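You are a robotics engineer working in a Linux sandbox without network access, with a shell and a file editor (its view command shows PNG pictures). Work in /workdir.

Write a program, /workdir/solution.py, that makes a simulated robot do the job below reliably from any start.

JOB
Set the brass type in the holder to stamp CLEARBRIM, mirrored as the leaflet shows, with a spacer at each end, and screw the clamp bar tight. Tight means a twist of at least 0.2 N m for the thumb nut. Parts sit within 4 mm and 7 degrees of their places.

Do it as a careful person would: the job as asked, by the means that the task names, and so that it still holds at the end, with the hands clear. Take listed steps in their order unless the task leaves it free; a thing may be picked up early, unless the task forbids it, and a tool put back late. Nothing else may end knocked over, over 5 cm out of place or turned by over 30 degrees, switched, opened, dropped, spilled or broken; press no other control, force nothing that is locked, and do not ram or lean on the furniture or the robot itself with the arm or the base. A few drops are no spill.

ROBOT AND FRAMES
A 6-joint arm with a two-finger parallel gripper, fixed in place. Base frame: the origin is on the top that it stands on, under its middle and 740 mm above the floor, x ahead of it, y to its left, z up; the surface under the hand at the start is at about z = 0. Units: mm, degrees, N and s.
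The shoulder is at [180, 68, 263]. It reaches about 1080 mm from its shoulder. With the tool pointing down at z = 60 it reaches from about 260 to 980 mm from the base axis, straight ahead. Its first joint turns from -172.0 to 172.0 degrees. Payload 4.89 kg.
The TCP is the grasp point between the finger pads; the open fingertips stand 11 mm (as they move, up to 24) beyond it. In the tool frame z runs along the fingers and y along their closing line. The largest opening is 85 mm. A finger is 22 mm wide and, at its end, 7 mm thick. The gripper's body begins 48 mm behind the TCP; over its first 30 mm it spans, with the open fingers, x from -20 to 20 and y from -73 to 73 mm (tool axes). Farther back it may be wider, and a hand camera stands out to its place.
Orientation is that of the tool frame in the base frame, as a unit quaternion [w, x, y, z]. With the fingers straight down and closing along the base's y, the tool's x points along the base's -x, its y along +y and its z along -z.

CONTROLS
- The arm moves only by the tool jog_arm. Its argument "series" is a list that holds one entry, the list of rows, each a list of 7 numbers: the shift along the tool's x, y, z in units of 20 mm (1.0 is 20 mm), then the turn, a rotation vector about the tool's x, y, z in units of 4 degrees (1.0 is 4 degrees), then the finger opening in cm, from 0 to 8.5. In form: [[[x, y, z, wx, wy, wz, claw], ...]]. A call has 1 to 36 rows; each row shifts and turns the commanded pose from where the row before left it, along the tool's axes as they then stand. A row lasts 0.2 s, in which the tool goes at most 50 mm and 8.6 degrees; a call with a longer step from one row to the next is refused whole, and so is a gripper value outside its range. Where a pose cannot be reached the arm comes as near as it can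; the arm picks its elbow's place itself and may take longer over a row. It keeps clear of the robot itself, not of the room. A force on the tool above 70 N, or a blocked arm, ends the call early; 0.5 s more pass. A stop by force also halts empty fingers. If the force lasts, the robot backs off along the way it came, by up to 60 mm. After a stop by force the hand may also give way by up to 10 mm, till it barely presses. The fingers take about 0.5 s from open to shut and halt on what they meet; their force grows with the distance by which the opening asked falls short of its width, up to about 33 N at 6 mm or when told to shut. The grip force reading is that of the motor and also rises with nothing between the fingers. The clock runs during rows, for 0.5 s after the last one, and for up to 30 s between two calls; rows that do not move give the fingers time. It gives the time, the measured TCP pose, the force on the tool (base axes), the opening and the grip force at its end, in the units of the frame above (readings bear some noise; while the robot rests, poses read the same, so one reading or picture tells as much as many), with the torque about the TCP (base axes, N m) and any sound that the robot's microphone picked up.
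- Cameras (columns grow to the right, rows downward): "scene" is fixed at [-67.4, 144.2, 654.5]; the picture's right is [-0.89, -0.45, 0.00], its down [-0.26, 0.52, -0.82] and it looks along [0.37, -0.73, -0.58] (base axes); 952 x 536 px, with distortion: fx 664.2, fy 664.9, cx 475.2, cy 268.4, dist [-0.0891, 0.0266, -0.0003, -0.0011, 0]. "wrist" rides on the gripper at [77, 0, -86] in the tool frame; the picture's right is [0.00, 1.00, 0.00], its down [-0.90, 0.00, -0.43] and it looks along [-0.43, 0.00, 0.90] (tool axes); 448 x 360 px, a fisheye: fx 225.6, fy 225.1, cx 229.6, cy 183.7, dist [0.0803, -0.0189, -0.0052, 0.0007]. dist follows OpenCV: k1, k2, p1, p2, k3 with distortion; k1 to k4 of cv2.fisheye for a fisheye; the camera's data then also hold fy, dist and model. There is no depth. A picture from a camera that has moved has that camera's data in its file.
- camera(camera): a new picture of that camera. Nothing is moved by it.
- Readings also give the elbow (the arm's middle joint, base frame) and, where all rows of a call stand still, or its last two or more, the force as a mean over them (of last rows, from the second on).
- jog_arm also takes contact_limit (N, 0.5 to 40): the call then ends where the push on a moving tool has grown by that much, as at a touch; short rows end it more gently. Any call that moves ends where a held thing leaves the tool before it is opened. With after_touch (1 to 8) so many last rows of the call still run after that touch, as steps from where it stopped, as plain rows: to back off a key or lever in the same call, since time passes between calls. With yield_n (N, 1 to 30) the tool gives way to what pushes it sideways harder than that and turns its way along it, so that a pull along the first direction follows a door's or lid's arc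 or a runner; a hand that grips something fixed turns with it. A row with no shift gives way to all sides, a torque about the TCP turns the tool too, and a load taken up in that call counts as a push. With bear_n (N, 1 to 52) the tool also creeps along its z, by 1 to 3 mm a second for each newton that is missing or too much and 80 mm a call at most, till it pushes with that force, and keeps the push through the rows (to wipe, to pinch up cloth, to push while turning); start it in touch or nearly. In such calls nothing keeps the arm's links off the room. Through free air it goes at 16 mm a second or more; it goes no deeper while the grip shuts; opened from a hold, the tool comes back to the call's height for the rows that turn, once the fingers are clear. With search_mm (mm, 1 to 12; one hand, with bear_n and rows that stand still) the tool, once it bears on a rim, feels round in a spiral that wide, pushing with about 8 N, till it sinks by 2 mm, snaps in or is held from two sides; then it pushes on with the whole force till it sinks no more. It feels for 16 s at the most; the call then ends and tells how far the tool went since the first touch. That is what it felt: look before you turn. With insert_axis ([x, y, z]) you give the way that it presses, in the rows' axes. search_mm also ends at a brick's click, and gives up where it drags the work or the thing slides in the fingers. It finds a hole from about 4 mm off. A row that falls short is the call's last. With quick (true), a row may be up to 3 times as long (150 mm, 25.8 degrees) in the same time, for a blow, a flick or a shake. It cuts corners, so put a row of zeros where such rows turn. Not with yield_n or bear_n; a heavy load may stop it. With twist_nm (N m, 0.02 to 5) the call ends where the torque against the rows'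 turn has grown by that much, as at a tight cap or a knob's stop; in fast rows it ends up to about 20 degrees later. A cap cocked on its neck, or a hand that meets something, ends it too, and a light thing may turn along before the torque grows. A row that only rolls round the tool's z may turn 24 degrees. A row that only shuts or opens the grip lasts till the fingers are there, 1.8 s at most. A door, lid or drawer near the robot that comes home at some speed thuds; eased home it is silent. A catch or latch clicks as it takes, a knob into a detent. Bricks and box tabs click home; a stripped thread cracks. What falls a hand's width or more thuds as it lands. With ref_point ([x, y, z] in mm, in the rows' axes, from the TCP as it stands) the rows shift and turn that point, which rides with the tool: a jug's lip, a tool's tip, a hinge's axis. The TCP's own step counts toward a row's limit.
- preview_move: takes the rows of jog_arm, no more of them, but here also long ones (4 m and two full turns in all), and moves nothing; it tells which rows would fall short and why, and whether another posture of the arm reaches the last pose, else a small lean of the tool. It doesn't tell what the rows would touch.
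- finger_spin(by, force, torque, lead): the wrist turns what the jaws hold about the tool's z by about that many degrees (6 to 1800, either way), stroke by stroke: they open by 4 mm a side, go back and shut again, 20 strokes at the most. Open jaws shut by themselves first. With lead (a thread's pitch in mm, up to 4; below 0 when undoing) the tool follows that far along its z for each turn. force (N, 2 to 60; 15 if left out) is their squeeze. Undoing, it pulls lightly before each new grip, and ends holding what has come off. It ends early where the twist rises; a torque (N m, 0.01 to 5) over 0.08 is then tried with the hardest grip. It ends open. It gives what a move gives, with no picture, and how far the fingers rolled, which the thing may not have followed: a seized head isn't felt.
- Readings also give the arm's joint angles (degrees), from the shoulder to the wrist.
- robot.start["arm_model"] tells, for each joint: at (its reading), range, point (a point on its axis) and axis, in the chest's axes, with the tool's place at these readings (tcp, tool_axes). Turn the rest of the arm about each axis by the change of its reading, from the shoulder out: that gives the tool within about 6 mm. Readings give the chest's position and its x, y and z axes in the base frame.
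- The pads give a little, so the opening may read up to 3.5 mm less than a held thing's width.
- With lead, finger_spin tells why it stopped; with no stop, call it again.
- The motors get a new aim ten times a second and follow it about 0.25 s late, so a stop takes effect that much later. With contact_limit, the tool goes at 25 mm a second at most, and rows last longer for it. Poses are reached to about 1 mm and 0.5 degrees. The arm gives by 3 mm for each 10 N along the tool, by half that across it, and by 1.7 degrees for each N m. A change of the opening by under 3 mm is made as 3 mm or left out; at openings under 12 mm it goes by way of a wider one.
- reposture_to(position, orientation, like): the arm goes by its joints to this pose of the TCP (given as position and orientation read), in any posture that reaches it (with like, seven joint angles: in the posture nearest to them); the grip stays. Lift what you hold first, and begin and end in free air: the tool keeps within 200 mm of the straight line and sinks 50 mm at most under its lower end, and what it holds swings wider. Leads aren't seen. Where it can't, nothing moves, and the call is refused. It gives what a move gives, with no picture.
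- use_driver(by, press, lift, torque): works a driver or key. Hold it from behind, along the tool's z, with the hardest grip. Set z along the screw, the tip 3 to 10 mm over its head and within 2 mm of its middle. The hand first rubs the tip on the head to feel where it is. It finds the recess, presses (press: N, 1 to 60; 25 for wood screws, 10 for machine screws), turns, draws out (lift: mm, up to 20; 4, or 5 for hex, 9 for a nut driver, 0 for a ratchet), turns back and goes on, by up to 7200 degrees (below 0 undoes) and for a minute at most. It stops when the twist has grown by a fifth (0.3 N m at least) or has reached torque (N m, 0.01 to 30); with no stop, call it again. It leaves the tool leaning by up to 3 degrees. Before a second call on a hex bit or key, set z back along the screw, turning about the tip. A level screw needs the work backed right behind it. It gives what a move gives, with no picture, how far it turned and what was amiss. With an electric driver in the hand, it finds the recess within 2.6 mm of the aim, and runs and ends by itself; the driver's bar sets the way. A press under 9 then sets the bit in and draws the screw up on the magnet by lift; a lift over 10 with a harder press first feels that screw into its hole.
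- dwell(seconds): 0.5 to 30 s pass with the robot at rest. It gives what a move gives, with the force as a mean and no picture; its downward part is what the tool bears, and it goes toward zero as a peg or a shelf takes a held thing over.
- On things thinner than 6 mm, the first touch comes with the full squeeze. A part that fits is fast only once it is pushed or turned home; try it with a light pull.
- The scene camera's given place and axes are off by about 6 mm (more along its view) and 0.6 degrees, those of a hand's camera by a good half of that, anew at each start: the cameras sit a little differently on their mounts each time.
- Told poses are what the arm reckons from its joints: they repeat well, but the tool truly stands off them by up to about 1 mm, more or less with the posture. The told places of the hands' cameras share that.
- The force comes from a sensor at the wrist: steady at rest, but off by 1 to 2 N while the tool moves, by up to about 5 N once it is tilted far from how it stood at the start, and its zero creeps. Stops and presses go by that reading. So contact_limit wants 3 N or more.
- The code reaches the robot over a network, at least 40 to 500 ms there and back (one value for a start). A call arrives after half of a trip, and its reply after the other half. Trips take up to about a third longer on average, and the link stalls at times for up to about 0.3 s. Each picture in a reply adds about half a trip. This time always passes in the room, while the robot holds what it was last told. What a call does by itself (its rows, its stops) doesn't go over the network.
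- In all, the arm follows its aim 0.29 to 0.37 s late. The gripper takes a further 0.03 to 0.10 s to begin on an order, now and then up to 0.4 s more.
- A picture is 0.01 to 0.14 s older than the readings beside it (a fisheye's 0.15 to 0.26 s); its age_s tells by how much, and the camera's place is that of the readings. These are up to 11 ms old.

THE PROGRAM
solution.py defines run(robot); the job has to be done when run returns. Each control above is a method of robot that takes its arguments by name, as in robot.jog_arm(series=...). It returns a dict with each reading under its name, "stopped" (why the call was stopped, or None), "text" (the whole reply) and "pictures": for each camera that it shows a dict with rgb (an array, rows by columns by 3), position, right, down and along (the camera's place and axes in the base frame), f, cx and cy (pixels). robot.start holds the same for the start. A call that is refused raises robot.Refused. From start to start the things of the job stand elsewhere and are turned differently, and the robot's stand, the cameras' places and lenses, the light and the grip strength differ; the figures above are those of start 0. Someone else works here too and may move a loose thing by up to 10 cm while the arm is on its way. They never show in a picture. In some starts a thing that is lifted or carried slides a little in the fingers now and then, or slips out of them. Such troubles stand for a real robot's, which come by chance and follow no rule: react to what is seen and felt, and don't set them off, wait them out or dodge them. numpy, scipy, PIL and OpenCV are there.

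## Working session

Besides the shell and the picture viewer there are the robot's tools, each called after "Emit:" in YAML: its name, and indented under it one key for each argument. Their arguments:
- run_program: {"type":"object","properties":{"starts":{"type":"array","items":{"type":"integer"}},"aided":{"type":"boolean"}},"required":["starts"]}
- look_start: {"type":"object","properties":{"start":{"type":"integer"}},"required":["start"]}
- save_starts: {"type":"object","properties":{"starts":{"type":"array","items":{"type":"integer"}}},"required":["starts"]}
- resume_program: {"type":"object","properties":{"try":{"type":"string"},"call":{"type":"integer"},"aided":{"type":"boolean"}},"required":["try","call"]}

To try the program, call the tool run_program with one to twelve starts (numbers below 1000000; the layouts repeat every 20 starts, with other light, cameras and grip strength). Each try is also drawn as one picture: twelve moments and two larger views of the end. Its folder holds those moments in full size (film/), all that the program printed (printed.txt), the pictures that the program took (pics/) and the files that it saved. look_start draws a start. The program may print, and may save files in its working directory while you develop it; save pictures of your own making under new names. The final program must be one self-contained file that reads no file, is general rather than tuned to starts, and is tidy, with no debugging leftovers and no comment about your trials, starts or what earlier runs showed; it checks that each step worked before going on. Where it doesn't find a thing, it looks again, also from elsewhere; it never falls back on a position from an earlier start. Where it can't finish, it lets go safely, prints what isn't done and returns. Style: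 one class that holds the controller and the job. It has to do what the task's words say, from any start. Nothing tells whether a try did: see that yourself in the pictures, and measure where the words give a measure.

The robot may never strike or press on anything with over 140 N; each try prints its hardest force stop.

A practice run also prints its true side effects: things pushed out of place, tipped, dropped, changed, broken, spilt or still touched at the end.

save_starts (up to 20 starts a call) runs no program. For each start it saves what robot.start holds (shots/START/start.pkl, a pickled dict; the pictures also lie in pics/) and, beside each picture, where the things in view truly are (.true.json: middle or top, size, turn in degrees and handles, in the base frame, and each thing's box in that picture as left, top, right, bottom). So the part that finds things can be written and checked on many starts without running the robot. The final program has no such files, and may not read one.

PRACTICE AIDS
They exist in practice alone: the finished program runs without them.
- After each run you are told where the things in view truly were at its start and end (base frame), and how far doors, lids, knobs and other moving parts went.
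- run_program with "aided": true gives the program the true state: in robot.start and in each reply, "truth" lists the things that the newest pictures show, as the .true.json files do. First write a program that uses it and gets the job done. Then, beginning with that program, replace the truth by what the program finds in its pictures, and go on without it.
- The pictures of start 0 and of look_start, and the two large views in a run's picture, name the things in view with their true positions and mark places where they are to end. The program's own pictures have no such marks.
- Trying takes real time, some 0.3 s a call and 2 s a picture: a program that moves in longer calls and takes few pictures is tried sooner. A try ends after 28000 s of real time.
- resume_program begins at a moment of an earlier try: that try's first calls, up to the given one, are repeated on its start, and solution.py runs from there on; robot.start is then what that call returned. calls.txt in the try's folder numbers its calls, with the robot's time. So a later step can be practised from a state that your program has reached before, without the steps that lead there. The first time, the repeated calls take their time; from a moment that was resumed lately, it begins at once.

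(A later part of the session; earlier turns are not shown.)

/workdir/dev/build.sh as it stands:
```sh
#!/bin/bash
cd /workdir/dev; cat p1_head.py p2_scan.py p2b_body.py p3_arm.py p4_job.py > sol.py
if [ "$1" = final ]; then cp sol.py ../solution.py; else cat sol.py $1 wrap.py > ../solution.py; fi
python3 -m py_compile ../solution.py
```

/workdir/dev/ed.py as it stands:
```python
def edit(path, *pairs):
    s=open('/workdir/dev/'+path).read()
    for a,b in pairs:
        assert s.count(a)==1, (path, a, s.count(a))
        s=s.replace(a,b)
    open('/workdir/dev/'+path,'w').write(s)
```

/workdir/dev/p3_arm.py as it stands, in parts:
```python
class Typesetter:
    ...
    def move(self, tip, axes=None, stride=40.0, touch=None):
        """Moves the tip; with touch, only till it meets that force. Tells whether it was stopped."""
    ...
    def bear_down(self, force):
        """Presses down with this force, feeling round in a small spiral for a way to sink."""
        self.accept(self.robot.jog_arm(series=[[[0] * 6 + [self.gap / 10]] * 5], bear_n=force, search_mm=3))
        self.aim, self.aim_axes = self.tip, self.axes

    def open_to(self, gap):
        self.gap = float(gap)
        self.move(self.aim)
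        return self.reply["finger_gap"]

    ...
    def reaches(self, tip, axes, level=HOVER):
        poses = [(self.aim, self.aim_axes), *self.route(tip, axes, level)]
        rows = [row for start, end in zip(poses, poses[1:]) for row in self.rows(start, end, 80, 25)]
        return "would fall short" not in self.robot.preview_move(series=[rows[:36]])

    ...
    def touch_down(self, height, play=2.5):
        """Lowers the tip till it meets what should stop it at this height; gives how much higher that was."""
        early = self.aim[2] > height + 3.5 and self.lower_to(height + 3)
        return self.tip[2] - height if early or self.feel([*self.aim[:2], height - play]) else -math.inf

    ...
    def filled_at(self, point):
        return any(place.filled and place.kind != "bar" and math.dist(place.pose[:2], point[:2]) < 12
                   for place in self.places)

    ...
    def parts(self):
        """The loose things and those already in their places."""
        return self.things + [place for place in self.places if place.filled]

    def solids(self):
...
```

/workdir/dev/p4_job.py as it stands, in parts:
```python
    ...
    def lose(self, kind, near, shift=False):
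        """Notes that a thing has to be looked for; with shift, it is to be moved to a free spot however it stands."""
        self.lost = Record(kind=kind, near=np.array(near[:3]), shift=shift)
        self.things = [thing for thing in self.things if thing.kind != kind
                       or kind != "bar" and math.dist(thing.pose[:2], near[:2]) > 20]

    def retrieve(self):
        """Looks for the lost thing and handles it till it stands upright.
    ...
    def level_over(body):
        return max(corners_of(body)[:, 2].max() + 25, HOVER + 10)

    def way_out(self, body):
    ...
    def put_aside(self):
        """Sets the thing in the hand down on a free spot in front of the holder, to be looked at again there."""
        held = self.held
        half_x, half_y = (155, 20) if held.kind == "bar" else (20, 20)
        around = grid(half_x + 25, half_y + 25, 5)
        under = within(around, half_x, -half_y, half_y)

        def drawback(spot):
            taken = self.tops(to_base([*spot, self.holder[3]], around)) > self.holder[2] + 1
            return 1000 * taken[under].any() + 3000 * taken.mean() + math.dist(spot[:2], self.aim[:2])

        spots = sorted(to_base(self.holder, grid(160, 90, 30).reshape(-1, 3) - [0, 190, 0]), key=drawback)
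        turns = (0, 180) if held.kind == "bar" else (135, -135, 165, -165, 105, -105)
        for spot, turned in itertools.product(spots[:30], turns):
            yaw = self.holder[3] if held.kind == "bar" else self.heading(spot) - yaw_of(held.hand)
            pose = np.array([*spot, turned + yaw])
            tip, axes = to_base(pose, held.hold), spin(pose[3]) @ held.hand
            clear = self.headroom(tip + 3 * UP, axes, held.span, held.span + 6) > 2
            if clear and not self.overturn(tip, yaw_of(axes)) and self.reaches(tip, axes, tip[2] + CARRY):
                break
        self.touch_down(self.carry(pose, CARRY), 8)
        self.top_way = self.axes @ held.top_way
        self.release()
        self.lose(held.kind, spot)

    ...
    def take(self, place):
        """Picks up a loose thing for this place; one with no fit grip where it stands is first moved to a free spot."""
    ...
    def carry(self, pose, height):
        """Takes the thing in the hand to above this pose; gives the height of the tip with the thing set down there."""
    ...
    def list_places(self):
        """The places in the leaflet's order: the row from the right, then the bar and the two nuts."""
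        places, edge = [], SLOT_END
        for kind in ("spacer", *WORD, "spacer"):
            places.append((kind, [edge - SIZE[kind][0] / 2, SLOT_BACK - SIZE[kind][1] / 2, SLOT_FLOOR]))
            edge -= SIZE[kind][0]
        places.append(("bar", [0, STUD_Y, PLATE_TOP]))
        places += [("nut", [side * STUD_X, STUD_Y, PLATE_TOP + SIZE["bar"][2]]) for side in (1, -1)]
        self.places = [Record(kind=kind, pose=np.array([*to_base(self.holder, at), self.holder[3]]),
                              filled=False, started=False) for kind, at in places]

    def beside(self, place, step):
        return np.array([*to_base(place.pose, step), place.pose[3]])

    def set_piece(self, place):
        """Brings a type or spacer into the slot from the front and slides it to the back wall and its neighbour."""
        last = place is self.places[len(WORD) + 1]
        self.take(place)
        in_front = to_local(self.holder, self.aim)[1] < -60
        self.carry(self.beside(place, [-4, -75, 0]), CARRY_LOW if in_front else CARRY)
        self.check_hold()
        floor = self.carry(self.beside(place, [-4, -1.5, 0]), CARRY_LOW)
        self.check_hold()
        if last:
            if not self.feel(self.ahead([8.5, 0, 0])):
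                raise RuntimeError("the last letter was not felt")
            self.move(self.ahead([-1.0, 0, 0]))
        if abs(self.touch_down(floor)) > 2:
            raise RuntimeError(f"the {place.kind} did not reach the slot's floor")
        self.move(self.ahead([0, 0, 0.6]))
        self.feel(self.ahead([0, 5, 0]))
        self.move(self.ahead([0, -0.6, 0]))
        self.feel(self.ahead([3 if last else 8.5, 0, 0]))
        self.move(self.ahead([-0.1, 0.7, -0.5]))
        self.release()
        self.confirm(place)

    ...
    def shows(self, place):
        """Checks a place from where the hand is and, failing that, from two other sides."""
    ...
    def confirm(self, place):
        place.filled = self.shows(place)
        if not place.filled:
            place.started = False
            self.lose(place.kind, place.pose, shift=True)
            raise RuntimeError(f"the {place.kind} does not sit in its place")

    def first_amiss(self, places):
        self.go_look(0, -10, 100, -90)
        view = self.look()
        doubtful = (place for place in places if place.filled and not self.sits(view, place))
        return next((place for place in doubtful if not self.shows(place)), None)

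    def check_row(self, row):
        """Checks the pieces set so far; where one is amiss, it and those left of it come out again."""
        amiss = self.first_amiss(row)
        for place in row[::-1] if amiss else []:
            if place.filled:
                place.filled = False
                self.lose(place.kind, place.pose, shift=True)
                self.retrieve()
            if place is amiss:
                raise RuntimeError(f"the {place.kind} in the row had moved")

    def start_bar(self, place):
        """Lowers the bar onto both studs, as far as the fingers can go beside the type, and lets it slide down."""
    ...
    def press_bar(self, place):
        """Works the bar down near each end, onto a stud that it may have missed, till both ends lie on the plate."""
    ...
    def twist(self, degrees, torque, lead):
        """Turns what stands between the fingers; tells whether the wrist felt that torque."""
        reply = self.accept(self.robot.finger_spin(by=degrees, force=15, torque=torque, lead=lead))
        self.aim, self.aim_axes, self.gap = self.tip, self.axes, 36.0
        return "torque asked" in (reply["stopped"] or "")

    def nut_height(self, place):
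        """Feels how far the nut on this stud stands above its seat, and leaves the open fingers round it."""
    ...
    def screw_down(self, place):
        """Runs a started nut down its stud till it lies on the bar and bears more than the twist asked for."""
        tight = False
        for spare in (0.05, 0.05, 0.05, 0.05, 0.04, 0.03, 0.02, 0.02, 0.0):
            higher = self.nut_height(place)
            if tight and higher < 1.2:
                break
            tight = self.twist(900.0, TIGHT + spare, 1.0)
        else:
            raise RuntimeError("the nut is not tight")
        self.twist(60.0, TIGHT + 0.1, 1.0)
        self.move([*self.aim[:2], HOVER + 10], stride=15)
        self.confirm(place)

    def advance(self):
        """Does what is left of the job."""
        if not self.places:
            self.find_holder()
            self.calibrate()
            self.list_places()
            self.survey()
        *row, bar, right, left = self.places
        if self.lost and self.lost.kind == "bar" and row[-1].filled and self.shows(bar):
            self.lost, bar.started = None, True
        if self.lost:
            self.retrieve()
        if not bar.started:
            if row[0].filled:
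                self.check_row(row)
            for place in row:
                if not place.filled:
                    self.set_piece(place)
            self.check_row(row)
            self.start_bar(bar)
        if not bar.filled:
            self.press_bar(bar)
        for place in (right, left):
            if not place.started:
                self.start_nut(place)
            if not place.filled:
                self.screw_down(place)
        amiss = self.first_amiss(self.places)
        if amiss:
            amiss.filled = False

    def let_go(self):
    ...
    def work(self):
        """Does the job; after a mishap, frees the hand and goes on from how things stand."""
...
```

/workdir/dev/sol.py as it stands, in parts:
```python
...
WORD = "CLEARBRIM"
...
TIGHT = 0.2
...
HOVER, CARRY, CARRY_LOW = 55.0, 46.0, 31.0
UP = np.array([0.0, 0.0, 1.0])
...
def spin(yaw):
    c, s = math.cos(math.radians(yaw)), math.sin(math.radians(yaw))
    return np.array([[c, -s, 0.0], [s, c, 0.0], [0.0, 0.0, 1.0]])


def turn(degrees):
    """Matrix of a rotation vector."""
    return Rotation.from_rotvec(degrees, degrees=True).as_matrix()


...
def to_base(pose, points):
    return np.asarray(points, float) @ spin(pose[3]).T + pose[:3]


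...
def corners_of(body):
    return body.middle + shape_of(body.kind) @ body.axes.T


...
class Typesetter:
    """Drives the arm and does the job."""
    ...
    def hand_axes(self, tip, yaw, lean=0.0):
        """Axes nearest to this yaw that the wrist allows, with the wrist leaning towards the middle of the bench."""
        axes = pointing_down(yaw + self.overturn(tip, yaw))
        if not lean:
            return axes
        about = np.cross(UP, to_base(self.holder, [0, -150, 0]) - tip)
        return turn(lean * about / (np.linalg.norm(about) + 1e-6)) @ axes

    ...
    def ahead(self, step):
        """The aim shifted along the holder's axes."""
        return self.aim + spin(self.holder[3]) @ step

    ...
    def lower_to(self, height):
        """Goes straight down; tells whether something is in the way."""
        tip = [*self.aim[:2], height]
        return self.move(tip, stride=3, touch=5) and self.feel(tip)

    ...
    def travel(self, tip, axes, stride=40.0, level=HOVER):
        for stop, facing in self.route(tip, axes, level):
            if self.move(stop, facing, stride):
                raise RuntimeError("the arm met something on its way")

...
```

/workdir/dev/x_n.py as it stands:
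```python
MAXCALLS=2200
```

```bash
cd /workdir/dev; for r in ../runs/034_*; do echo $r; grep finger_spin $r/log.txt | sed -E "s/.*'by': ([-0-9.]+).*t=[0-9]+ (\[[^]]*\]) F (\[[^]]*\]) Tz ([-0-9.]+) gap ([0-9.]+) (.{0,45}).*/\1 \2 \3 \4 \5 \6/" | head -12; done | cut -c1-130 | head -64
```

```text
../runs/034_start124
900.0 [116.0, 470.6, 58.1] [0.7, 0.2, 0.1] 0.0 36.0  {'fingers rolled': 890.0, 'strokes': 6}
900.0 [115.8, 471.4, 55.2] [1.2, 0.2, 0.0] 0.01 38.1  {'fingers rolled': 890.0, 'strokes': 6}
900.0 [116.2, 471.4, 54.8] [1.0, -0.4, -0.4] 0.03 38.4 the twist at the wrist rose to the torque ask
60.0 [115.9, 471.1, 54.2] [0.5, 0.0, 0.0] 0.01 39.3 the twist at the wrist rose to the torque ask
900.0 [116.1, 729.4, 57.8] [0.9, -0.2, -0.5] 0.0 36.0  {'fingers rolled': 890.0, 'strokes': 6}
900.0 [115.9, 728.6, 55.4] [0.7, 0.2, -0.2] 0.01 37.6  {'fingers rolled': 890.0, 'strokes': 6}
900.0 [116.3, 728.8, 55.6] [1.5, 0.1, -0.2] 0.0 38.8 the twist at the wrist rose to the torque ask
60.0 [116.0, 728.7, 54.5] [0.9, 0.2, 0.6] -0.01 39.3 the twist at the wrist rose to the torque ask
../runs/034_start125
900.0 [471.6, -215.8, 57.7] [-0.4, 0.7, 1.3] 0.01 39.2  {'fingers rolled': 900.0, 'strokes': 6}
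900.0 [471.1, -215.7, 55.2] [-1.4, 0.5, 1.1] 0.0 39.2  {'fingers rolled': 900.0, 'strokes': 6}
900.0 [471.1, -215.8, 54.6] [0.0, 0.6, 1.1] -0.01 39.5 the twist at the wrist rose to the torque ask
60.0 [471.7, -215.7, 55.0] [-0.1, 0.9, 0.9] 0.0 36.5 the twist at the wrist rose to the torque ask
900.0 [728.6, -216.4, 58.5] [0.4, 0.8, 1.9] -0.02 38.5  {'fingers rolled': 900.0, 'strokes': 6}
900.0 [729.0, -216.1, 56.6] [-0.5, 0.3, 1.6] -0.01 37.2  {'fingers rolled': 900.0, 'strokes': 6}
900.0 [728.5, -215.8, 55.2] [0.2, -0.2, 1.8] -0.02 36.5 the twist at the wrist rose to the torque ask
60.0 [729.0, -216.0, 54.5] [0.1, 0.2, 1.5] -0.01 38.0  {'fingers rolled': 60.0, 'strokes': 2}
../runs/034_start126
900.0 [181.0, -486.9, 58.3] [0.5, -0.5, 0.9] 0.02 35.9  {'fingers rolled': 900.0, 'strokes': 6}
900.0 [180.8, -486.6, 54.7] [0.0, -0.9, 1.2] 0.0 35.9  {'fingers rolled': 900.0, 'strokes': 6}
900.0 [180.9, -486.3, 54.5] [0.3, -0.4, 1.2] 0.01 35.9 the twist at the wrist rose to the torque ask
60.0 [180.8, -486.1, 55.0] [0.5, -0.9, 0.8] 0.02 38.1 the twist at the wrist rose to the torque ask
900.0 [362.6, -668.1, 59.0] [0.8, -1.1, 0.7] 0.01 35.9  {'fingers rolled': 900.0, 'strokes': 6}
900.0 [362.4, -668.1, 56.5] [0.3, -1.1, 1.1] 0.01 35.9  {'fingers rolled': 900.0, 'strokes': 6}
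900.0 [363.1, -668.1, 54.5] [0.1, -1.1, 0.1] 0.01 35.9 the twist at the wrist rose to the torque ask
60.0 [362.9, -668.0, 54.7] [0.2, -1.1, 0.7] 0.02 39.2 the twist at the wrist rose to the torque ask
../runs/034_start127
900.0 [266.0, -678.2, 58.4] [-1.1, -0.6, -1.2] 0.02 37.2  {'fingers rolled': 900.0, 'strokes': 7}
900.0 [266.3, -678.9, 55.9] [-0.5, -0.5, -1.0] 0.02 37.2  {'fingers rolled': 900.0, 'strokes': 7}
900.0 [266.1, -679.0, 54.9] [-0.4, -0.9, -1.2] 0.03 36.5 the twist at the wrist rose to the torque ask
60.0 [266.1, -679.0, 54.5] [-0.6, -0.3, -0.5] 0.02 39.1 the twist at the wrist rose to the torque ask
900.0 [266.3, -421.2, 57.6] [-0.7, -0.4, -1.2] 0.03 37.2  {'fingers rolled': 900.0, 'strokes': 7}
900.0 [265.9, -422.3, 56.4] [-0.4, -0.3, -1.0] 0.02 37.2  {'fingers rolled': 900.0, 'strokes': 7}
900.0 [266.0, -421.7, 54.5] [-0.8, -0.8, -1.0] 0.03 36.5 the twist at the wrist rose to the torque ask
60.0 [266.4, -421.0, 55.0] [-0.7, -0.4, -0.7] 0.03 38.4 the twist at the wrist rose to the torque ask
../runs/034_start128
900.0 [471.7, -216.3, 57.9] [0.2, 0.8, 0.3] 0.01 37.2  {'fingers rolled': 900.0, 'strokes': 6}
900.0 [470.6, -215.5, 55.3] [0.5, 0.4, 0.2] 0.02 36.0  {'fingers rolled': 900.0, 'strokes': 6}
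900.0 [471.2, -215.5, 55.2] [0.0, 0.6, 0.7] 0.01 36.3 the twist at the wrist rose to the torque ask
60.0 [471.8, -215.3, 55.3] [-0.4, 0.1, 0.3] 0.0 39.1 the twist at the wrist rose to the torque ask
900.0 [728.0, -215.4, 58.4] [0.0, 0.6, 0.2] 0.02 38.8  {'fingers rolled': 900.0, 'strokes': 6}
900.0 [727.9, -215.1, 56.1] [0.1, 0.6, 0.3] 0.02 38.8  {'fingers rolled': 900.0, 'strokes': 6}
900.0 [728.3, -215.6, 55.4] [0.0, 0.5, -0.2] 0.0 38.4 the twist at the wrist rose to the torque ask
60.0 [728.7, -215.2, 54.0] [-0.2, 0.8, 0.5] 0.02 36.3 the twist at the wrist rose to the torque ask
../runs/034_start129
900.0 [421.2, -166.3, 57.8] [-0.8, -0.3, -0.4] 0.01 38.4  {'fingers rolled': 900.0, 'strokes': 6}
900.0 [421.2, -166.4, 55.6] [-0.1, 0.1, -0.1] 0.01 37.7  {'fingers rolled': 900.0, 'strokes': 6}
900.0 [421.7, -165.8, 54.0] [-0.5, -0.6, -0.5] 0.01 36.5 the twist at the wrist rose to the torque ask
60.0 [421.3, -166.1, 55.0] [-0.6, -0.8, -0.1] 0.01 38.4 the twist at the wrist rose to the torque ask
900.0 [679.2, -166.4, 57.8] [-0.7, -0.8, 0.4] 0.04 37.7  {'fingers rolled': 900.0, 'strokes': 6}
900.0 [678.7, -166.4, 54.9] [-0.7, -0.5, 0.1] 0.0 37.7  {'fingers rolled': 900.0, 'strokes': 6}
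900.0 [678.4, -166.0, 54.4] [-0.7, -0.5, 0.6] 0.0 37.7 the twist at the wrist rose to the torque ask
60.0 [678.0, -166.3, 54.6] [-0.9, -0.7, 0.0] 0.02 38.9  {'fingers rolled': 60.0, 'strokes': 1}
../runs/034_start130
900.0 [471.8, -165.7, 58.9] [0.9, -1.3, -0.6] -0.01 38.1  {'fingers rolled': 900.0, 'strokes': 6}
900.0 [471.4, -165.9, 55.3] [0.2, -1.2, 0.4] 0.0 36.0  {'fingers rolled': 900.0, 'strokes': 6}
900.0 [471.3, -166.1, 54.9] [0.2, -0.9, -0.5] -0.01 36.4 the twist at the wrist rose to the torque ask
60.0 [471.5, -165.7, 55.1] [-0.1, -1.6, 0.2] -0.01 37.1 the twist at the wrist rose to the torque ask
900.0 [729.0, -166.3, 58.2] [0.4, -1.0, -0.6] 0.0 38.8  {'fingers rolled': 900.0, 'strokes': 6}
900.0 [728.9, -166.1, 55.4] [0.4, -1.3, -0.3] -0.01 38.8  {'fingers rolled': 900.0, 'strokes': 6}
900.0 [729.2, -165.8, 54.9] [0.3, -1.7, -0.6] -0.01 39.1 the twist at the wrist rose to the torque ask
60.0 [729.1, -165.6, 54.9] [0.7, -1.1, -0.7] 0.0 38.4 the twist at the wrist rose to the torque ask
../runs/034_start131
```

```bash
cd /workdir/dev; cat > e5.py <<'EOF'
from ed import edit
edit('p3_arm.py',
('''        return any(place.filled and place.kind != "bar" and math.dist(place.pose[:2], point[:2]) < 12
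''', '''        return any(place.started and place.kind != "bar" and math.dist(place.pose[:2], point[:2]) < 12
'''),
('''        return self.things + [place for place in self.places if place.filled]
''', '''        return self.things + [place for place in self.places if place.started]
'''))
edit('p4_job.py',
('''        return max(corners_of(body)[:, 2].max() + 25, HOVER + 10)
''', '''        return max(corners_of(body)[:, 2].max() + 25, HOVER + 20)
'''),
('''        held = self.held
        half_x, half_y = (155, 20) if held.kind == "bar" else (20, 20)
''', '''        held = self.held
        height = CARRY if held.kind == "bar" else max(CARRY, HOVER + 20 - held.hold[2])
        half_x, half_y = (155, 20) if held.kind == "bar" else (20, 20)
'''),
('''self.reaches(tip, axes, tip[2] + CARRY):
                break
        self.touch_down(self.carry(pose, CARRY), 8)
''', '''self.reaches(tip, axes, tip[2] + height):
                break
        self.touch_down(self.carry(pose, height), 8)
'''),
('''        """The places in the leaflet's order: the row from the right, then the bar and the two nuts."""
''', '''        """The places in the leaflet's order: the row from the right, then the bar and the two nuts.

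        A place is started once its part is there, and filled once that part is home and has been checked.
        """
'''),
('''        last = place is self.places[len(WORD) + 1]
        self.take(place)
''', '''        last, bar = place is self.places[-4], self.places[-3]
        self.take(place)
'''),
('''        floor = self.carry(self.beside(place, [-4, -1.5, 0]), CARRY_LOW)
''', '''        floor = self.carry(self.beside(place, [-4, -0.5 if bar.started else -1.5, 0]), CARRY_LOW)
'''),
('''        if abs(self.touch_down(floor)) > 2:
            raise RuntimeError(f"the {place.kind} did not reach the slot's floor")
''', '''        if self.touch_down(floor) > 6:
            self.bear_down(4)
        if abs(self.tip[2] - floor) > 2:
            raise RuntimeError(f"the {place.kind} did not reach the slot's floor")
'''),
('''        place.filled = self.shows(place)
        if not place.filled:
            place.started = False
            self.lose(place.kind, place.pose, shift=True)
            raise RuntimeError(f"the {place.kind} does not sit in its place")
''', '''        if not self.shows(place):
            self.vacate(place)
            raise RuntimeError(f"the {place.kind} does not sit in its place")
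        place.started = place.filled = True

    def vacate(self, place):
        """Notes that the part has to come out of this place again."""
        place.started = place.filled = False
        self.lose(place.kind, place.pose, shift=True)
'''),
('''        """Checks the pieces set so far; where one is amiss, it and those left of it come out again."""
        amiss = self.first_amiss(row)
        for place in row[::-1] if amiss else []:
            if place.filled:
                place.filled = False
                self.lose(place.kind, place.pose, shift=True)
                self.retrieve()
            if place is amiss:
                raise RuntimeError(f"the {place.kind} in the row had moved")
''', '''        """Checks the pieces set so far; where one is amiss, the clamp is eased and the row taken out up to it."""
        amiss = self.first_amiss(row)
        if amiss is None:
            return
        for place in self.places[-2:]:
            if place.filled:
                self.loosen(place)
        for place in row[::-1]:
            if place.filled:
                self.vacate(place)
                self.retrieve()
            if place is amiss:
                raise RuntimeError(f"the {place.kind} in the row had moved")
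'''),
('''            place.started = False
            self.lose("bar", place.pose, shift=True)
''', '''            self.vacate(place)
'''),
('''        self.aim, self.aim_axes, self.gap = self.tip, self.axes, 36.0
''', '''        self.aim, self.aim_axes = self.tip, self.axes
        self.open_to(36)
'''),
('''            place.started = False
            self.lose("nut", place.pose, shift=True)
''', '''            self.vacate(place)
'''),
('''    def advance(self):
''', '''    def loosen(self, place):
        place.filled = False
        self.nut_height(place)
        self.twist(-360.0, 1.0, -1.0)
        self.move([*self.aim[:2], HOVER + 10], stride=15)

    def advance(self):
'''),
('''        if not bar.started:
            if row[0].filled:
                self.check_row(row)
            for place in row:
                if not place.filled:
                    self.set_piece(place)
            self.check_row(row)
            self.start_bar(bar)
        if not bar.filled:
            self.press_bar(bar)
''', '''        if bar.started and not bar.filled:
            self.press_bar(bar)
        if row[0].filled:
            self.check_row(row)
        for place in row:
            if not place.filled:
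                self.set_piece(place)
        if not bar.filled:
            self.check_row(row)
            self.start_bar(bar)
            self.press_bar(bar)
'''),
('''        amiss = self.first_amiss(self.places)
        if amiss:
            amiss.filled = False
''', '''        self.check_row(row)
'''))
EOF
python3 e5.py && ./build.sh x_n.py && grep -n "filled\|started" p3_arm.py p4_job.py; cat x_r.py; cat chaos.py
```

```text
p3_arm.py:253:    def filled_at(self, point):
p3_arm.py:254:        return any(place.started and place.kind != "bar" and math.dist(place.pose[:2], point[:2]) < 12
p3_arm.py:266:            if y < self.card_at(x) + 5 and not self.filled_at(thing.pose):
p3_arm.py:273:        return self.things + [place for place in self.places if place.started]
p4_job.py:88:            if abs(x) < 480 and -380 < y < self.card_at(x) + 10 and not self.filled_at(middle):
p4_job.py:370:        A place is started once its part is there, and filled once that part is home and has been checked.
p4_job.py:379:                              filled=False, started=False) for kind, at in places]
p4_job.py:391:        floor = self.carry(self.beside(place, [-4, -0.5 if bar.started else -1.5, 0]), CARRY_LOW)
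p4_job.py:430:        place.started = place.filled = True
p4_job.py:434:        place.started = place.filled = False
p4_job.py:440:        doubtful = (place for place in places if place.filled and not self.sits(view, place))
p4_job.py:449:            if place.filled:
p4_job.py:452:            if place.filled:
p4_job.py:473:        place.started = True
p4_job.py:503:        self.held, place.started = None, True
p4_job.py:527:        """Runs a started nut down its stud till it lies on the bar and bears more than the twist asked for."""
p4_job.py:541:        place.filled = False
p4_job.py:554:        if self.lost and self.lost.kind == "bar" and row[-1].filled and self.shows(bar):
p4_job.py:555:            self.lost, bar.started = None, True
p4_job.py:558:        if bar.started and not bar.filled:
p4_job.py:560:        if row[0].filled:
p4_job.py:563:            if not place.filled:
p4_job.py:565:        if not bar.filled:
p4_job.py:570:            if not place.started:
p4_job.py:572:            if not place.filled:
p4_job.py:603:        undone = [place.kind for place in self.places if not place.filled] if self.places else ["every part"]
RESUME='/workdir/runs/028_start11/state_576.pkl'
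MAXCALLS=1000
PLAN={'nut':4}
TILT=(35,58)

_check = Typesetter.check_hold
RNG = None
def check_hold(self):
    global PLAN, RNG
    if RNG is None:
        RNG = np.random.default_rng(int(abs(self.holder[0]) * 100) + globals().get('SEED', 0))
        if PLAN is None:
            PLAN = {k: 1 for k in ['spacer', 'nut', *RNG.choice(list('CLEARBIM'), 3, replace=False)]}
            PLAN['bar'] = int(RNG.random() < 0.5)
    kind = self.held.kind
    if PLAN.get(kind) and (RNG.random() < 0.6 or kind in ('nut', 'bar')):
        PLAN[kind] -= 1
        big = kind == 'bar'
        self.move(self.aim + [0, 0, RNG.uniform(4, 14)])
        self.move(self.ahead([RNG.uniform(-25, 25), RNG.uniform(-80, 5), 0]), self.aim_axes @ turn([0, RNG.uniform(-3, 3) if big else (1 if "TILT" in globals() else RNG.choice([-1, 1])) * RNG.uniform(*globals().get("TILT",(10, 30))), RNG.uniform(-8, 8)]))
        held, self.held = self.held, None
        self.open_to(45); self.open_to(0); self.held = held
        self.move(self.aim)
    _check(self)
Typesetter.check_hold = check_hold

_check = Typesetter.check_hold
RNG = None
def check_hold(self):
    global PLAN, RNG
    if RNG is None:
        RNG = np.random.default_rng(int(abs(self.holder[0]) * 100) + globals().get('SEED', 0))
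        if PLAN is None:
            PLAN = {k: 1 for k in ['spacer', 'nut', *RNG.choice(list('CLEARBIM'), 3, replace=False)]}
            PLAN['bar'] = int(RNG.random() < 0.5)
    kind = self.held.kind
    if PLAN.get(kind) and (RNG.random() < 0.6 or kind in ('nut', 'bar')):
        PLAN[kind] -= 1
        big = kind == 'bar'
        self.move(self.aim + [0, 0, RNG.uniform(4, 14)])
        self.move(self.ahead([RNG.uniform(-25, 25), RNG.uniform(-80, 5), 0]), self.aim_axes @ turn([0, RNG.uniform(-3, 3) if big else (1 if "TILT" in globals() else RNG.choice([-1, 1])) * RNG.uniform(*globals().get("TILT",(10, 30))), RNG.uniform(-8, 8)]))
        held, self.held = self.held, None
        self.open_to(45); self.open_to(0); self.held = held
        self.move(self.aim)
    _check(self)
Typesetter.check_hold = check_hold
```

```bash
cd /workdir/dev; sed -n '1120,1135p' ../runs/034_start138/log.txt | cut -c1-200; grep -n -E "^(>|<) (start_nut|screw_down|put_aside|lift|first_amiss|retrieve|press_bar|start_bar)" ../runs/034_start138/log.txt | tail -32 | cut -c1-120; tail -5 ../runs/034_start138/calls.txt; head -3 ../runs/034_start138/calls.txt
```

```text
   #601 jog_arm t=1084 [554.2, -306.3, 33.5] F [-0.4, 0.2, 0.4] Tz 0.02 gap 24.4  
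< grasp None [ 0.05 -0.    3.51]
< take None 
> carry [[ 471.33 -215.28   26.1   180.05] 46.00] 
   #602 jog_arm t=1086 [553.9, -306.0, 73.3] F [-0.4, 0.2, 0.2] Tz 0.03 gap 0.0 stopped in row 2: the held thing left the tool; the commanded pose is  {'stopped in row 2': 'the held thing left the too
!! Mishap: the nut slipped in the fingers
> let_go [] 
   #603 dwell{'seconds': 0.6} t=1088 [553.9, -306.0, 73.2] F [-0.6, 0.0, -0.2] Tz 0.01 gap 0.0  
> lose [nut [ 553.87 -305.96   49.2 ]] 
< lose None 
   #604 jog_arm t=1089 [553.9, -306.0, 73.1] F [-0.5, 0.2, 0.1] Tz 0.03 gap 24.8  
   #605 jog_arm t=1090 [554.2, -306.1, 79.2] F [-0.6, 0.5, 0.1] Tz 0.02 gap 24.8  
< let_go None 
> advance [] 
> retrieve [] 
> hunt [nut [ 553.87 -305.96   49.2 ]] 
714:> put_aside [] 
732:< put_aside None 
771:< retrieve None 
773:> first_amiss [[<spacer [ 513.45 -239.84   17.9   180.05]> <C [ 530.45 -239.82   17.9   180.05]> <L [ 546.95 -239.81
779:< first_amiss None 
1022:> first_amiss [[<spacer [ 513.45 -239.84   17.9   180.05]> <C [ 530.45 -239.82   17.9   180.05]> <L [ 546.95 -239.8
1028:< first_amiss None 
1030:> start_bar [<bar [ 600.13 -215.16   14.1   180.05]>] 
1075:< start_bar None 
1076:> press_bar [<bar [ 600.13 -215.16   14.1   180.05]>] 
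1094:< press_bar None 
1095:> start_nut [<nut [ 471.33 -215.28   26.1   180.05]>] 
1134:> retrieve [] 
1189:> lift [<nut [ 518.51 -324.89    7.4 ] up [ 0.  0. -1.]> <nut [ 524.44 -323.99   11.26] 8.69 60 -30.00 37 [ 3.86 -0
1198:< lift None 
1199:> put_aside [] 
1398:< put_aside None 
1507:> lift [<nut [631.01 -38.47  12.17] up [-1.  0.  0.]> <nut [634.01 -33.28   7.05] 60.00 -30 60.00 38 [ 5.12  0.   1
1514:< lift None 
1515:> put_aside [] 
1533:< put_aside None 
1572:< retrieve None 
1573:> start_nut [<nut [ 471.33 -215.28   26.1   180.05]>] 
1615:< start_nut None 
1616:> screw_down [<nut [ 471.33 -215.28   26.1   180.05]>] 
1683:< screw_down None 
1684:> start_nut [<nut [ 728.93 -215.05   26.1   180.05]>] 
1724:< start_nut None 
1725:> screw_down [<nut [ 728.93 -215.05   26.1   180.05]>] 
1792:< screw_down None 
1793:> first_amiss [[<spacer [ 513.45 -239.84   17.9   180.05]> <C [ 530.45 -239.82   17.9   180.05]> <L [ 546.95 -239.8
1807:< first_amiss <C [ 530.45 -239.82   17.9   180.05]> 
1105 2167.7 s camera
1106 2168.3 s preview_move
1107 2169.8 s jog_arm
1108 2175.5 s jog_arm
1109 2175.9 s camera
1 1.1 s jog_arm
2 2.3 s jog_arm
3 4.0 s jog_arm
```

```bash
cd /workdir/dev; cat > x_c.py <<'EOF'
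RESUME='/workdir/runs/034_start138/state_602.pkl'
MAXCALLS=900
ENTRY='again'
def again(self):
    for p in self.places: p.started = p.started or p.filled
    self.work()
Typesetter.again = again
EOF
cat > x_d.py <<'EOF'
RESUME='/workdir/runs/034_start138/state_602.pkl'
MAXCALLS=2500
ENTRY='again'
def again(self):
    self.held = self.lost = None
    self.aim, self.aim_axes, self.gap = self.tip, self.axes, 40
    for p in self.places: p.started = p.filled = True
    self.things = [t for t in self.things if t.kind in ('P', 'T')]
    self.work()
Typesetter.again = again
EOF
./build.sh x_c.py
```

```text
(no output)
```

Emit:
resume_program:
  try: "034_start138"
  call: 602

```text
start 138: the program ran to its end; ended at 1998 s after 281 calls; force stops 0; side effects: none; picture: runs/036_start138/film.png
truly, at the start (base frame, mm): end spacer middle [807.0, -119.0, 10.0], turned -37.0 degrees; letter c type middle [485.0, -294.0, 12.0], turned -61.0 degrees; letter l type middle [789.0, -167.0, 12.0], turned 126.0 degrees; letter e type middle [701.0, -301.0, 12.0], turned -113.0 degrees; letter a type middle [783.0, -285.0, 12.0], turned -150.0 degrees; letter r type middle [452.0, -104.0, 12.0], turned -147.0 degrees; letter b type middle [546.0, -87.0, 12.0], turned -174.0 degrees; letter r type middle [304.0, -197.0, 12.0], turned 125.0 degrees; letter i type middle [730.0, -156.0, 12.0], turned 149.0 degrees; letter m type middle [601.0, -110.0, 12.0], turned -90.0 degrees; end spacer middle [373.0, -148.0, 10.0], turned 50.0 degrees; clamp bar middle [479.0, -13.0, 6.0], turned 169.0 degrees; thumb nut middle [360.0, -334.0, 7.0], turned 171.0 degrees; thumb nut middle [554.0, -307.0, 7.0], turned -122.0 degrees
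truly, at the end (base frame, mm): end spacer middle [684.0, -240.0, 28.0], turned 0.0 degrees; letter c type middle [530.0, -240.0, 30.0], turned 180.0 degrees; letter l type middle [547.0, -240.0, 30.0], turned 180.0 degrees; letter e type middle [562.0, -240.0, 30.0], turned 180.0 degrees; letter a type middle [580.0, -240.0, 30.0], turned 180.0 degrees; letter r type middle [599.0, -240.0, 30.0], turned -180.0 degrees; letter b type middle [616.0, -240.0, 30.0], turned -180.0 degrees; letter r type middle [633.0, -240.0, 30.0], turned -180.0 degrees; letter i type middle [648.0, -240.0, 30.0], turned 0.0 degrees; letter m type middle [665.0, -240.0, 30.0], turned -180.0 degrees; end spacer middle [513.0, -240.0, 28.0], turned -180.0 degrees; clamp bar middle [600.0, -215.0, 20.0], turned -180.0 degrees; thumb nut middle [729.0, -216.0, 32.0], turned 139.0 degrees; thumb nut middle [471.0, -216.0, 32.0], turned 45.0 degrees; letter p type middle [687.0, -135.0, 12.0], turned 176.0 degrees; leaflet middle [742.0, -515.0, 133.0], turned 178.0 degrees
CLEARBRIM is set and clamped.
```

```bash
cd /workdir/dev; ./build.sh x_d.py
```

```text
(no output)
```

Emit:
resume_program:
  try: "034_start138"
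  call: 1109

```text
start 138: the program ran to its end; ended at 2023 s after 8 calls; force stops 0; side effects: none; picture: runs/037_start138/film.png
truly, at the start (base frame, mm): end spacer middle [807.0, -119.0, 10.0], turned -37.0 degrees; letter c type middle [485.0, -294.0, 12.0], turned -61.0 degrees; letter l type middle [789.0, -167.0, 12.0], turned 126.0 degrees; letter e type middle [701.0, -301.0, 12.0], turned -113.0 degrees; letter a type middle [783.0, -285.0, 12.0], turned -150.0 degrees; letter r type middle [452.0, -104.0, 12.0], turned -147.0 degrees; letter b type middle [546.0, -87.0, 12.0], turned -174.0 degrees; letter r type middle [304.0, -197.0, 12.0], turned 125.0 degrees; letter i type middle [730.0, -156.0, 12.0], turned 149.0 degrees; letter m type middle [601.0, -110.0, 12.0], turned -90.0 degrees; end spacer middle [373.0, -148.0, 10.0], turned 50.0 degrees; clamp bar middle [479.0, -13.0, 6.0], turned 169.0 degrees; thumb nut middle [360.0, -334.0, 7.0], turned 171.0 degrees; thumb nut middle [554.0, -307.0, 7.0], turned -122.0 degrees
truly, at the end (base frame, mm): end spacer middle [684.0, -240.0, 28.0], turned 0.0 degrees; letter c type middle [530.0, -239.0, 30.0], turned -180.0 degrees; letter l type middle [547.0, -240.0, 30.0], turned -180.0 degrees; letter e type middle [562.0, -240.0, 30.0], turned -180.0 degrees; letter a type middle [580.0, -240.0, 30.0], turned -180.0 degrees; letter r type middle [599.0, -240.0, 30.0], turned -180.0 degrees; letter b type middle [616.0, -240.0, 30.0], turned -180.0 degrees; letter r type middle [633.0, -240.0, 30.0], turned -180.0 degrees; letter i type middle [648.0, -240.0, 30.0], turned 0.0 degrees; letter m type middle [665.0, -240.0, 30.0], turned -180.0 degrees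; end spacer middle [513.0, -240.0, 28.0], turned -180.0 degrees; clamp bar middle [600.0, -215.0, 20.0], turned -180.0 degrees; thumb nut middle [471.0, -216.0, 32.0], turned -33.0 degrees; thumb nut middle [630.0, -40.0, 7.0], turned 95.0 degrees; letter p type middle [687.0, -135.0, 12.0], turned 176.0 degrees; leaflet middle [742.0, -515.0, 133.0], turned 178.0 degrees
CLEARBRIM is set and clamped.
```

View /workdir/runs/037_start138/film.png

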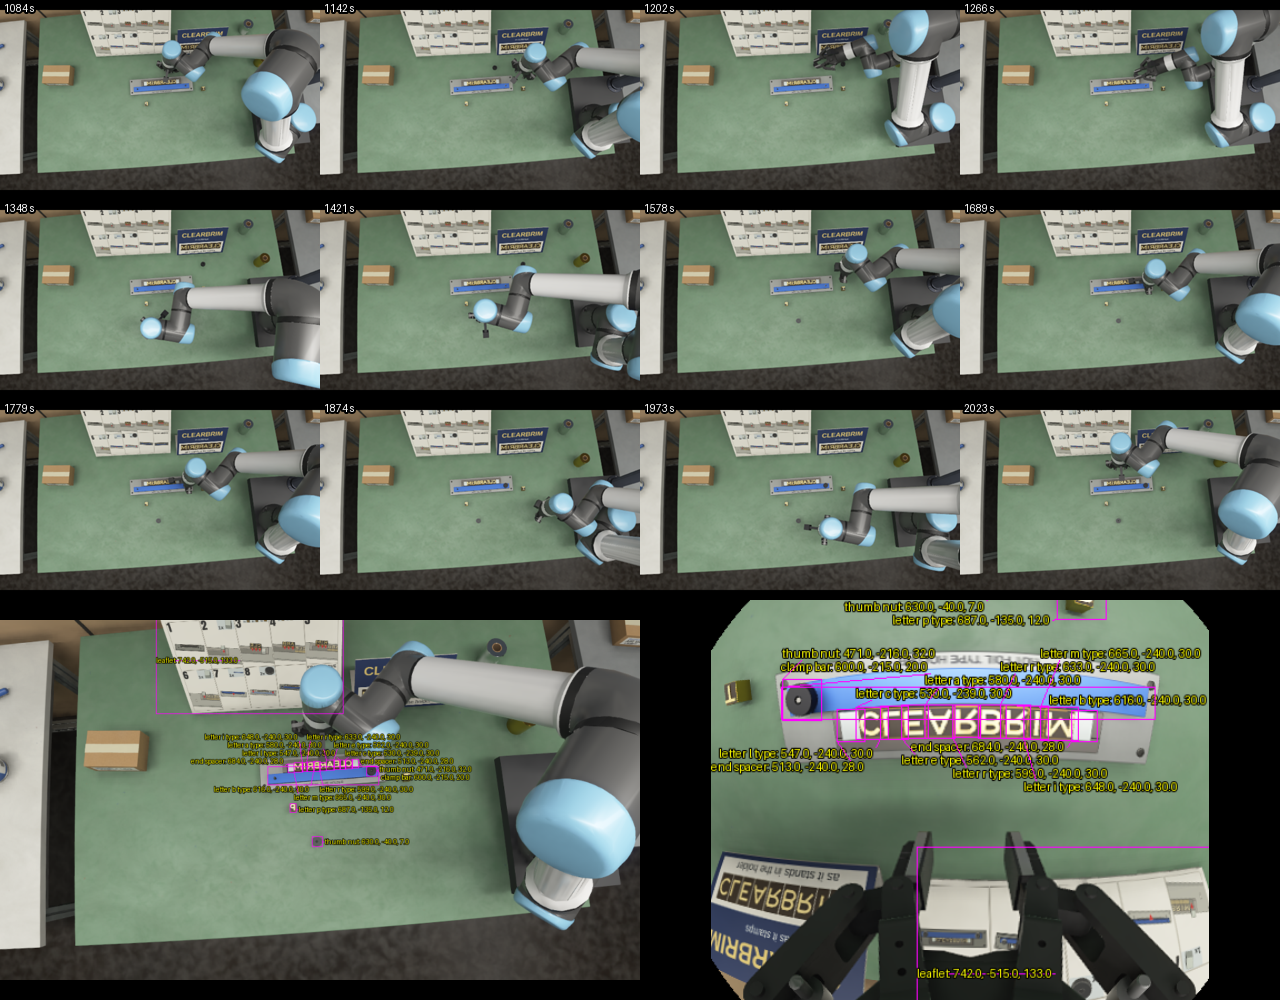

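```bash
cd /workdir/runs; cut -c1-200 037_start138/log.txt | head -40; diff <(cut -d' ' -f1,2,4 034_start138/calls.txt) <(cut -d' ' -f1,2,4 037_start138/calls.txt) | head -12; wc -l 037_start138/calls.txt
```

```text
> again [] 
> work [] 
> let_go [] 
   #1 jog_arm t=2012 [465.4, 244.2, 150.2] F [-1.3, -0.4, 0.1] Tz -0.01 gap 39.9  
< let_go None 
> advance [] 
> check_row [[<spacer [ 513.45 -239.84   17.9   180.05]> <C [ 530.45 -239.82   17.9   180.05]> <L [ 546.95 -239.81   17.9   180.05]> <E [ 562.45 -239.79   17.9   180.05]> <A [ 580.45 -239.78   17.9   
> first_amiss [[<spacer [ 513.45 -239.84   17.9   180.05]> <C [ 530.45 -239.82   17.9   180.05]> <L [ 546.95 -239.81   17.9   180.05]> <E [ 562.45 -239.79   17.9   180.05]> <A [ 580.45 -239.78   17.9 
   #2 preview every row is in reach
   #3 jog_arm t=2018 [599.6, -259.7, 125.0] F [-1.3, -0.3, -0.1] Tz 0.02 gap 39.9  
   #4 jog_arm t=2019 [600.0, -296.8, 124.7] F [-1.0, 0.4, 0.6] Tz 0.02 gap 39.9  
   #5 view 0
< first_amiss None 
< check_row None 
> check_row [[<spacer [ 513.45 -239.84   17.9   180.05]> <C [ 530.45 -239.82   17.9   180.05]> <L [ 546.95 -239.81   17.9   180.05]> <E [ 562.45 -239.79   17.9   180.05]> <A [ 580.45 -239.78   17.9   
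> first_amiss [[<spacer [ 513.45 -239.84   17.9   180.05]> <C [ 530.45 -239.82   17.9   180.05]> <L [ 546.95 -239.81   17.9   180.05]> <E [ 562.45 -239.79   17.9   180.05]> <A [ 580.45 -239.78   17.9 
   #6 preview every row is in reach
   #7 jog_arm t=2022 [600.1, -297.8, 123.3] F [-1.0, 0.3, 0.3] Tz 0.02 gap 39.9  
   #8 view 1
< first_amiss None 
< check_row None 
< advance None 
!! CLEARBRIM is set and clamped.
< work None 
< again None 
holder [ 600.15 -230.16    0.1   180.05] mount [-0.79 -0.02 -7.58 -0.34 -0.21  0.03] bias [ 1.43 -1.36 -0.11] at [ 76.79   0.09 -85.08] cpu 1.213663768
838,889c838,889
< 838 1276.2 jog_arm
< 839 1277.5 jog_arm
< 840 1281.7 jog_arm
< 841 1284.4 jog_arm
< 842 1286.2 jog_arm
< 843 1288.0 jog_arm
< 844 1289.9 jog_arm
< 845 1291.4 jog_arm
< 846 1292.6 jog_arm
< 847 1293.0 preview_move
< 848 1294.5 jog_arm
1117 037_start138/calls.txt
```

```bash
cd /workdir/dev; python3 - <<'EOF'
from ed import edit
edit('p4_job.py',
('''        self.twist(60.0, TIGHT + 0.1, 1.0)
        self.move([*self.aim[:2], HOVER + 10], stride=15)
        self.confirm(place)
''','''        self.twist(60.0, TIGHT + 0.1, 1.0)
        self.move([*self.aim[:2], HOVER + 10], stride=15)
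        place.filled = True
'''))
EOF
cat > x_d.py <<'EOF'
RESUME='/workdir/runs/034_start138/state_602.pkl'
MAXCALLS=2500
ENTRY='again'
def again(self):
    self.held = self.lost = None
    self.aim, self.aim_axes, self.gap = self.tip, self.axes, 40
    for p in self.places: p.started = p.filled = True
    self.things = [t for t in self.things if t.kind in ('P', 'T')]
    p = self.places[5]
    tip = to_base(p.pose, [0, 0, 13]); axes = self.hand_axes(tip, p.pose[3] + 180)
    self.travel([*tip[:2], 70], axes); self.open_to(28); self.lower_to(tip[2]); self.open_to(0)
    self.move(self.aim + 12 * UP, stride=3)
    self.move(self.ahead([0, -3, 0]), turn(spin(p.pose[3]) @ [18, 0, 0]) @ self.aim_axes, stride=3)
    self.open_to(40); self.move(self.aim + 40 * UP); self.move(self.aim, axes)
    self.work()
Typesetter.again = again
EOF
./build.sh x_d.py; tail -2 ../runs/036_start138/calls.txt
```

```text
882 1997.3 s jog_arm
883 1997.7 s camera
```

Emit:
resume_program:
  try: "036_start138"
  call: 883

```text
start 138: the program ran to its end; ended at 3886 s after 839 calls; force stops 0; side effects: none; picture: runs/038_start138/film.png
truly, at the start (base frame, mm): end spacer middle [807.0, -119.0, 10.0], turned -37.0 degrees; letter c type middle [485.0, -294.0, 12.0], turned -61.0 degrees; letter l type middle [789.0, -167.0, 12.0], turned 126.0 degrees; letter e type middle [701.0, -301.0, 12.0], turned -113.0 degrees; letter a type middle [783.0, -285.0, 12.0], turned -150.0 degrees; letter r type middle [452.0, -104.0, 12.0], turned -147.0 degrees; letter b type middle [546.0, -87.0, 12.0], turned -174.0 degrees; letter r type middle [304.0, -197.0, 12.0], turned 125.0 degrees; letter i type middle [730.0, -156.0, 12.0], turned 149.0 degrees; letter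 m type middle [601.0, -110.0, 12.0], turned -90.0 degrees; end spacer middle [373.0, -148.0, 10.0], turned 50.0 degrees; clamp bar middle [479.0, -13.0, 6.0], turned 169.0 degrees; thumb nut middle [360.0, -334.0, 7.0], turned 171.0 degrees; thumb nut middle [554.0, -307.0, 7.0], turned -122.0 degrees
truly, at the end (base frame, mm): end spacer middle [684.0, -240.0, 28.0], turned 0.0 degrees; letter c type middle [530.0, -240.0, 30.0], turned -180.0 degrees; letter l type middle [547.0, -240.0, 30.0], turned -180.0 degrees; letter e type middle [562.0, -240.0, 30.0], turned -180.0 degrees; letter a type middle [580.0, -239.0, 30.0], turned -180.0 degrees; letter r type middle [599.0, -239.0, 30.0], turned -180.0 degrees; letter b type middle [616.0, -240.0, 30.0], turned -180.0 degrees; letter r type middle [633.0, -240.0, 30.0], turned -180.0 degrees; letter i type middle [647.0, -240.0, 30.0], turned -180.0 degrees; letter m type middle [665.0, -240.0, 30.0], turned -180.0 degrees; end spacer middle [513.0, -240.0, 28.0], turned -180.0 degrees; clamp bar middle [600.0, -215.0, 20.0], turned -180.0 degrees; thumb nut middle [729.0, -216.0, 32.0], turned -179.0 degrees; thumb nut middle [471.0, -216.0, 32.0], turned 38.0 degrees; letter p type middle [687.0, -135.0, 12.0], turned 176.0 degrees; leaflet middle [742.0, -515.0, 133.0], turned 178.0 degrees
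Mishap: the nut is not on its stud
Mishap: the B in the row had moved
CLEARBRIM is set and clamped.
```

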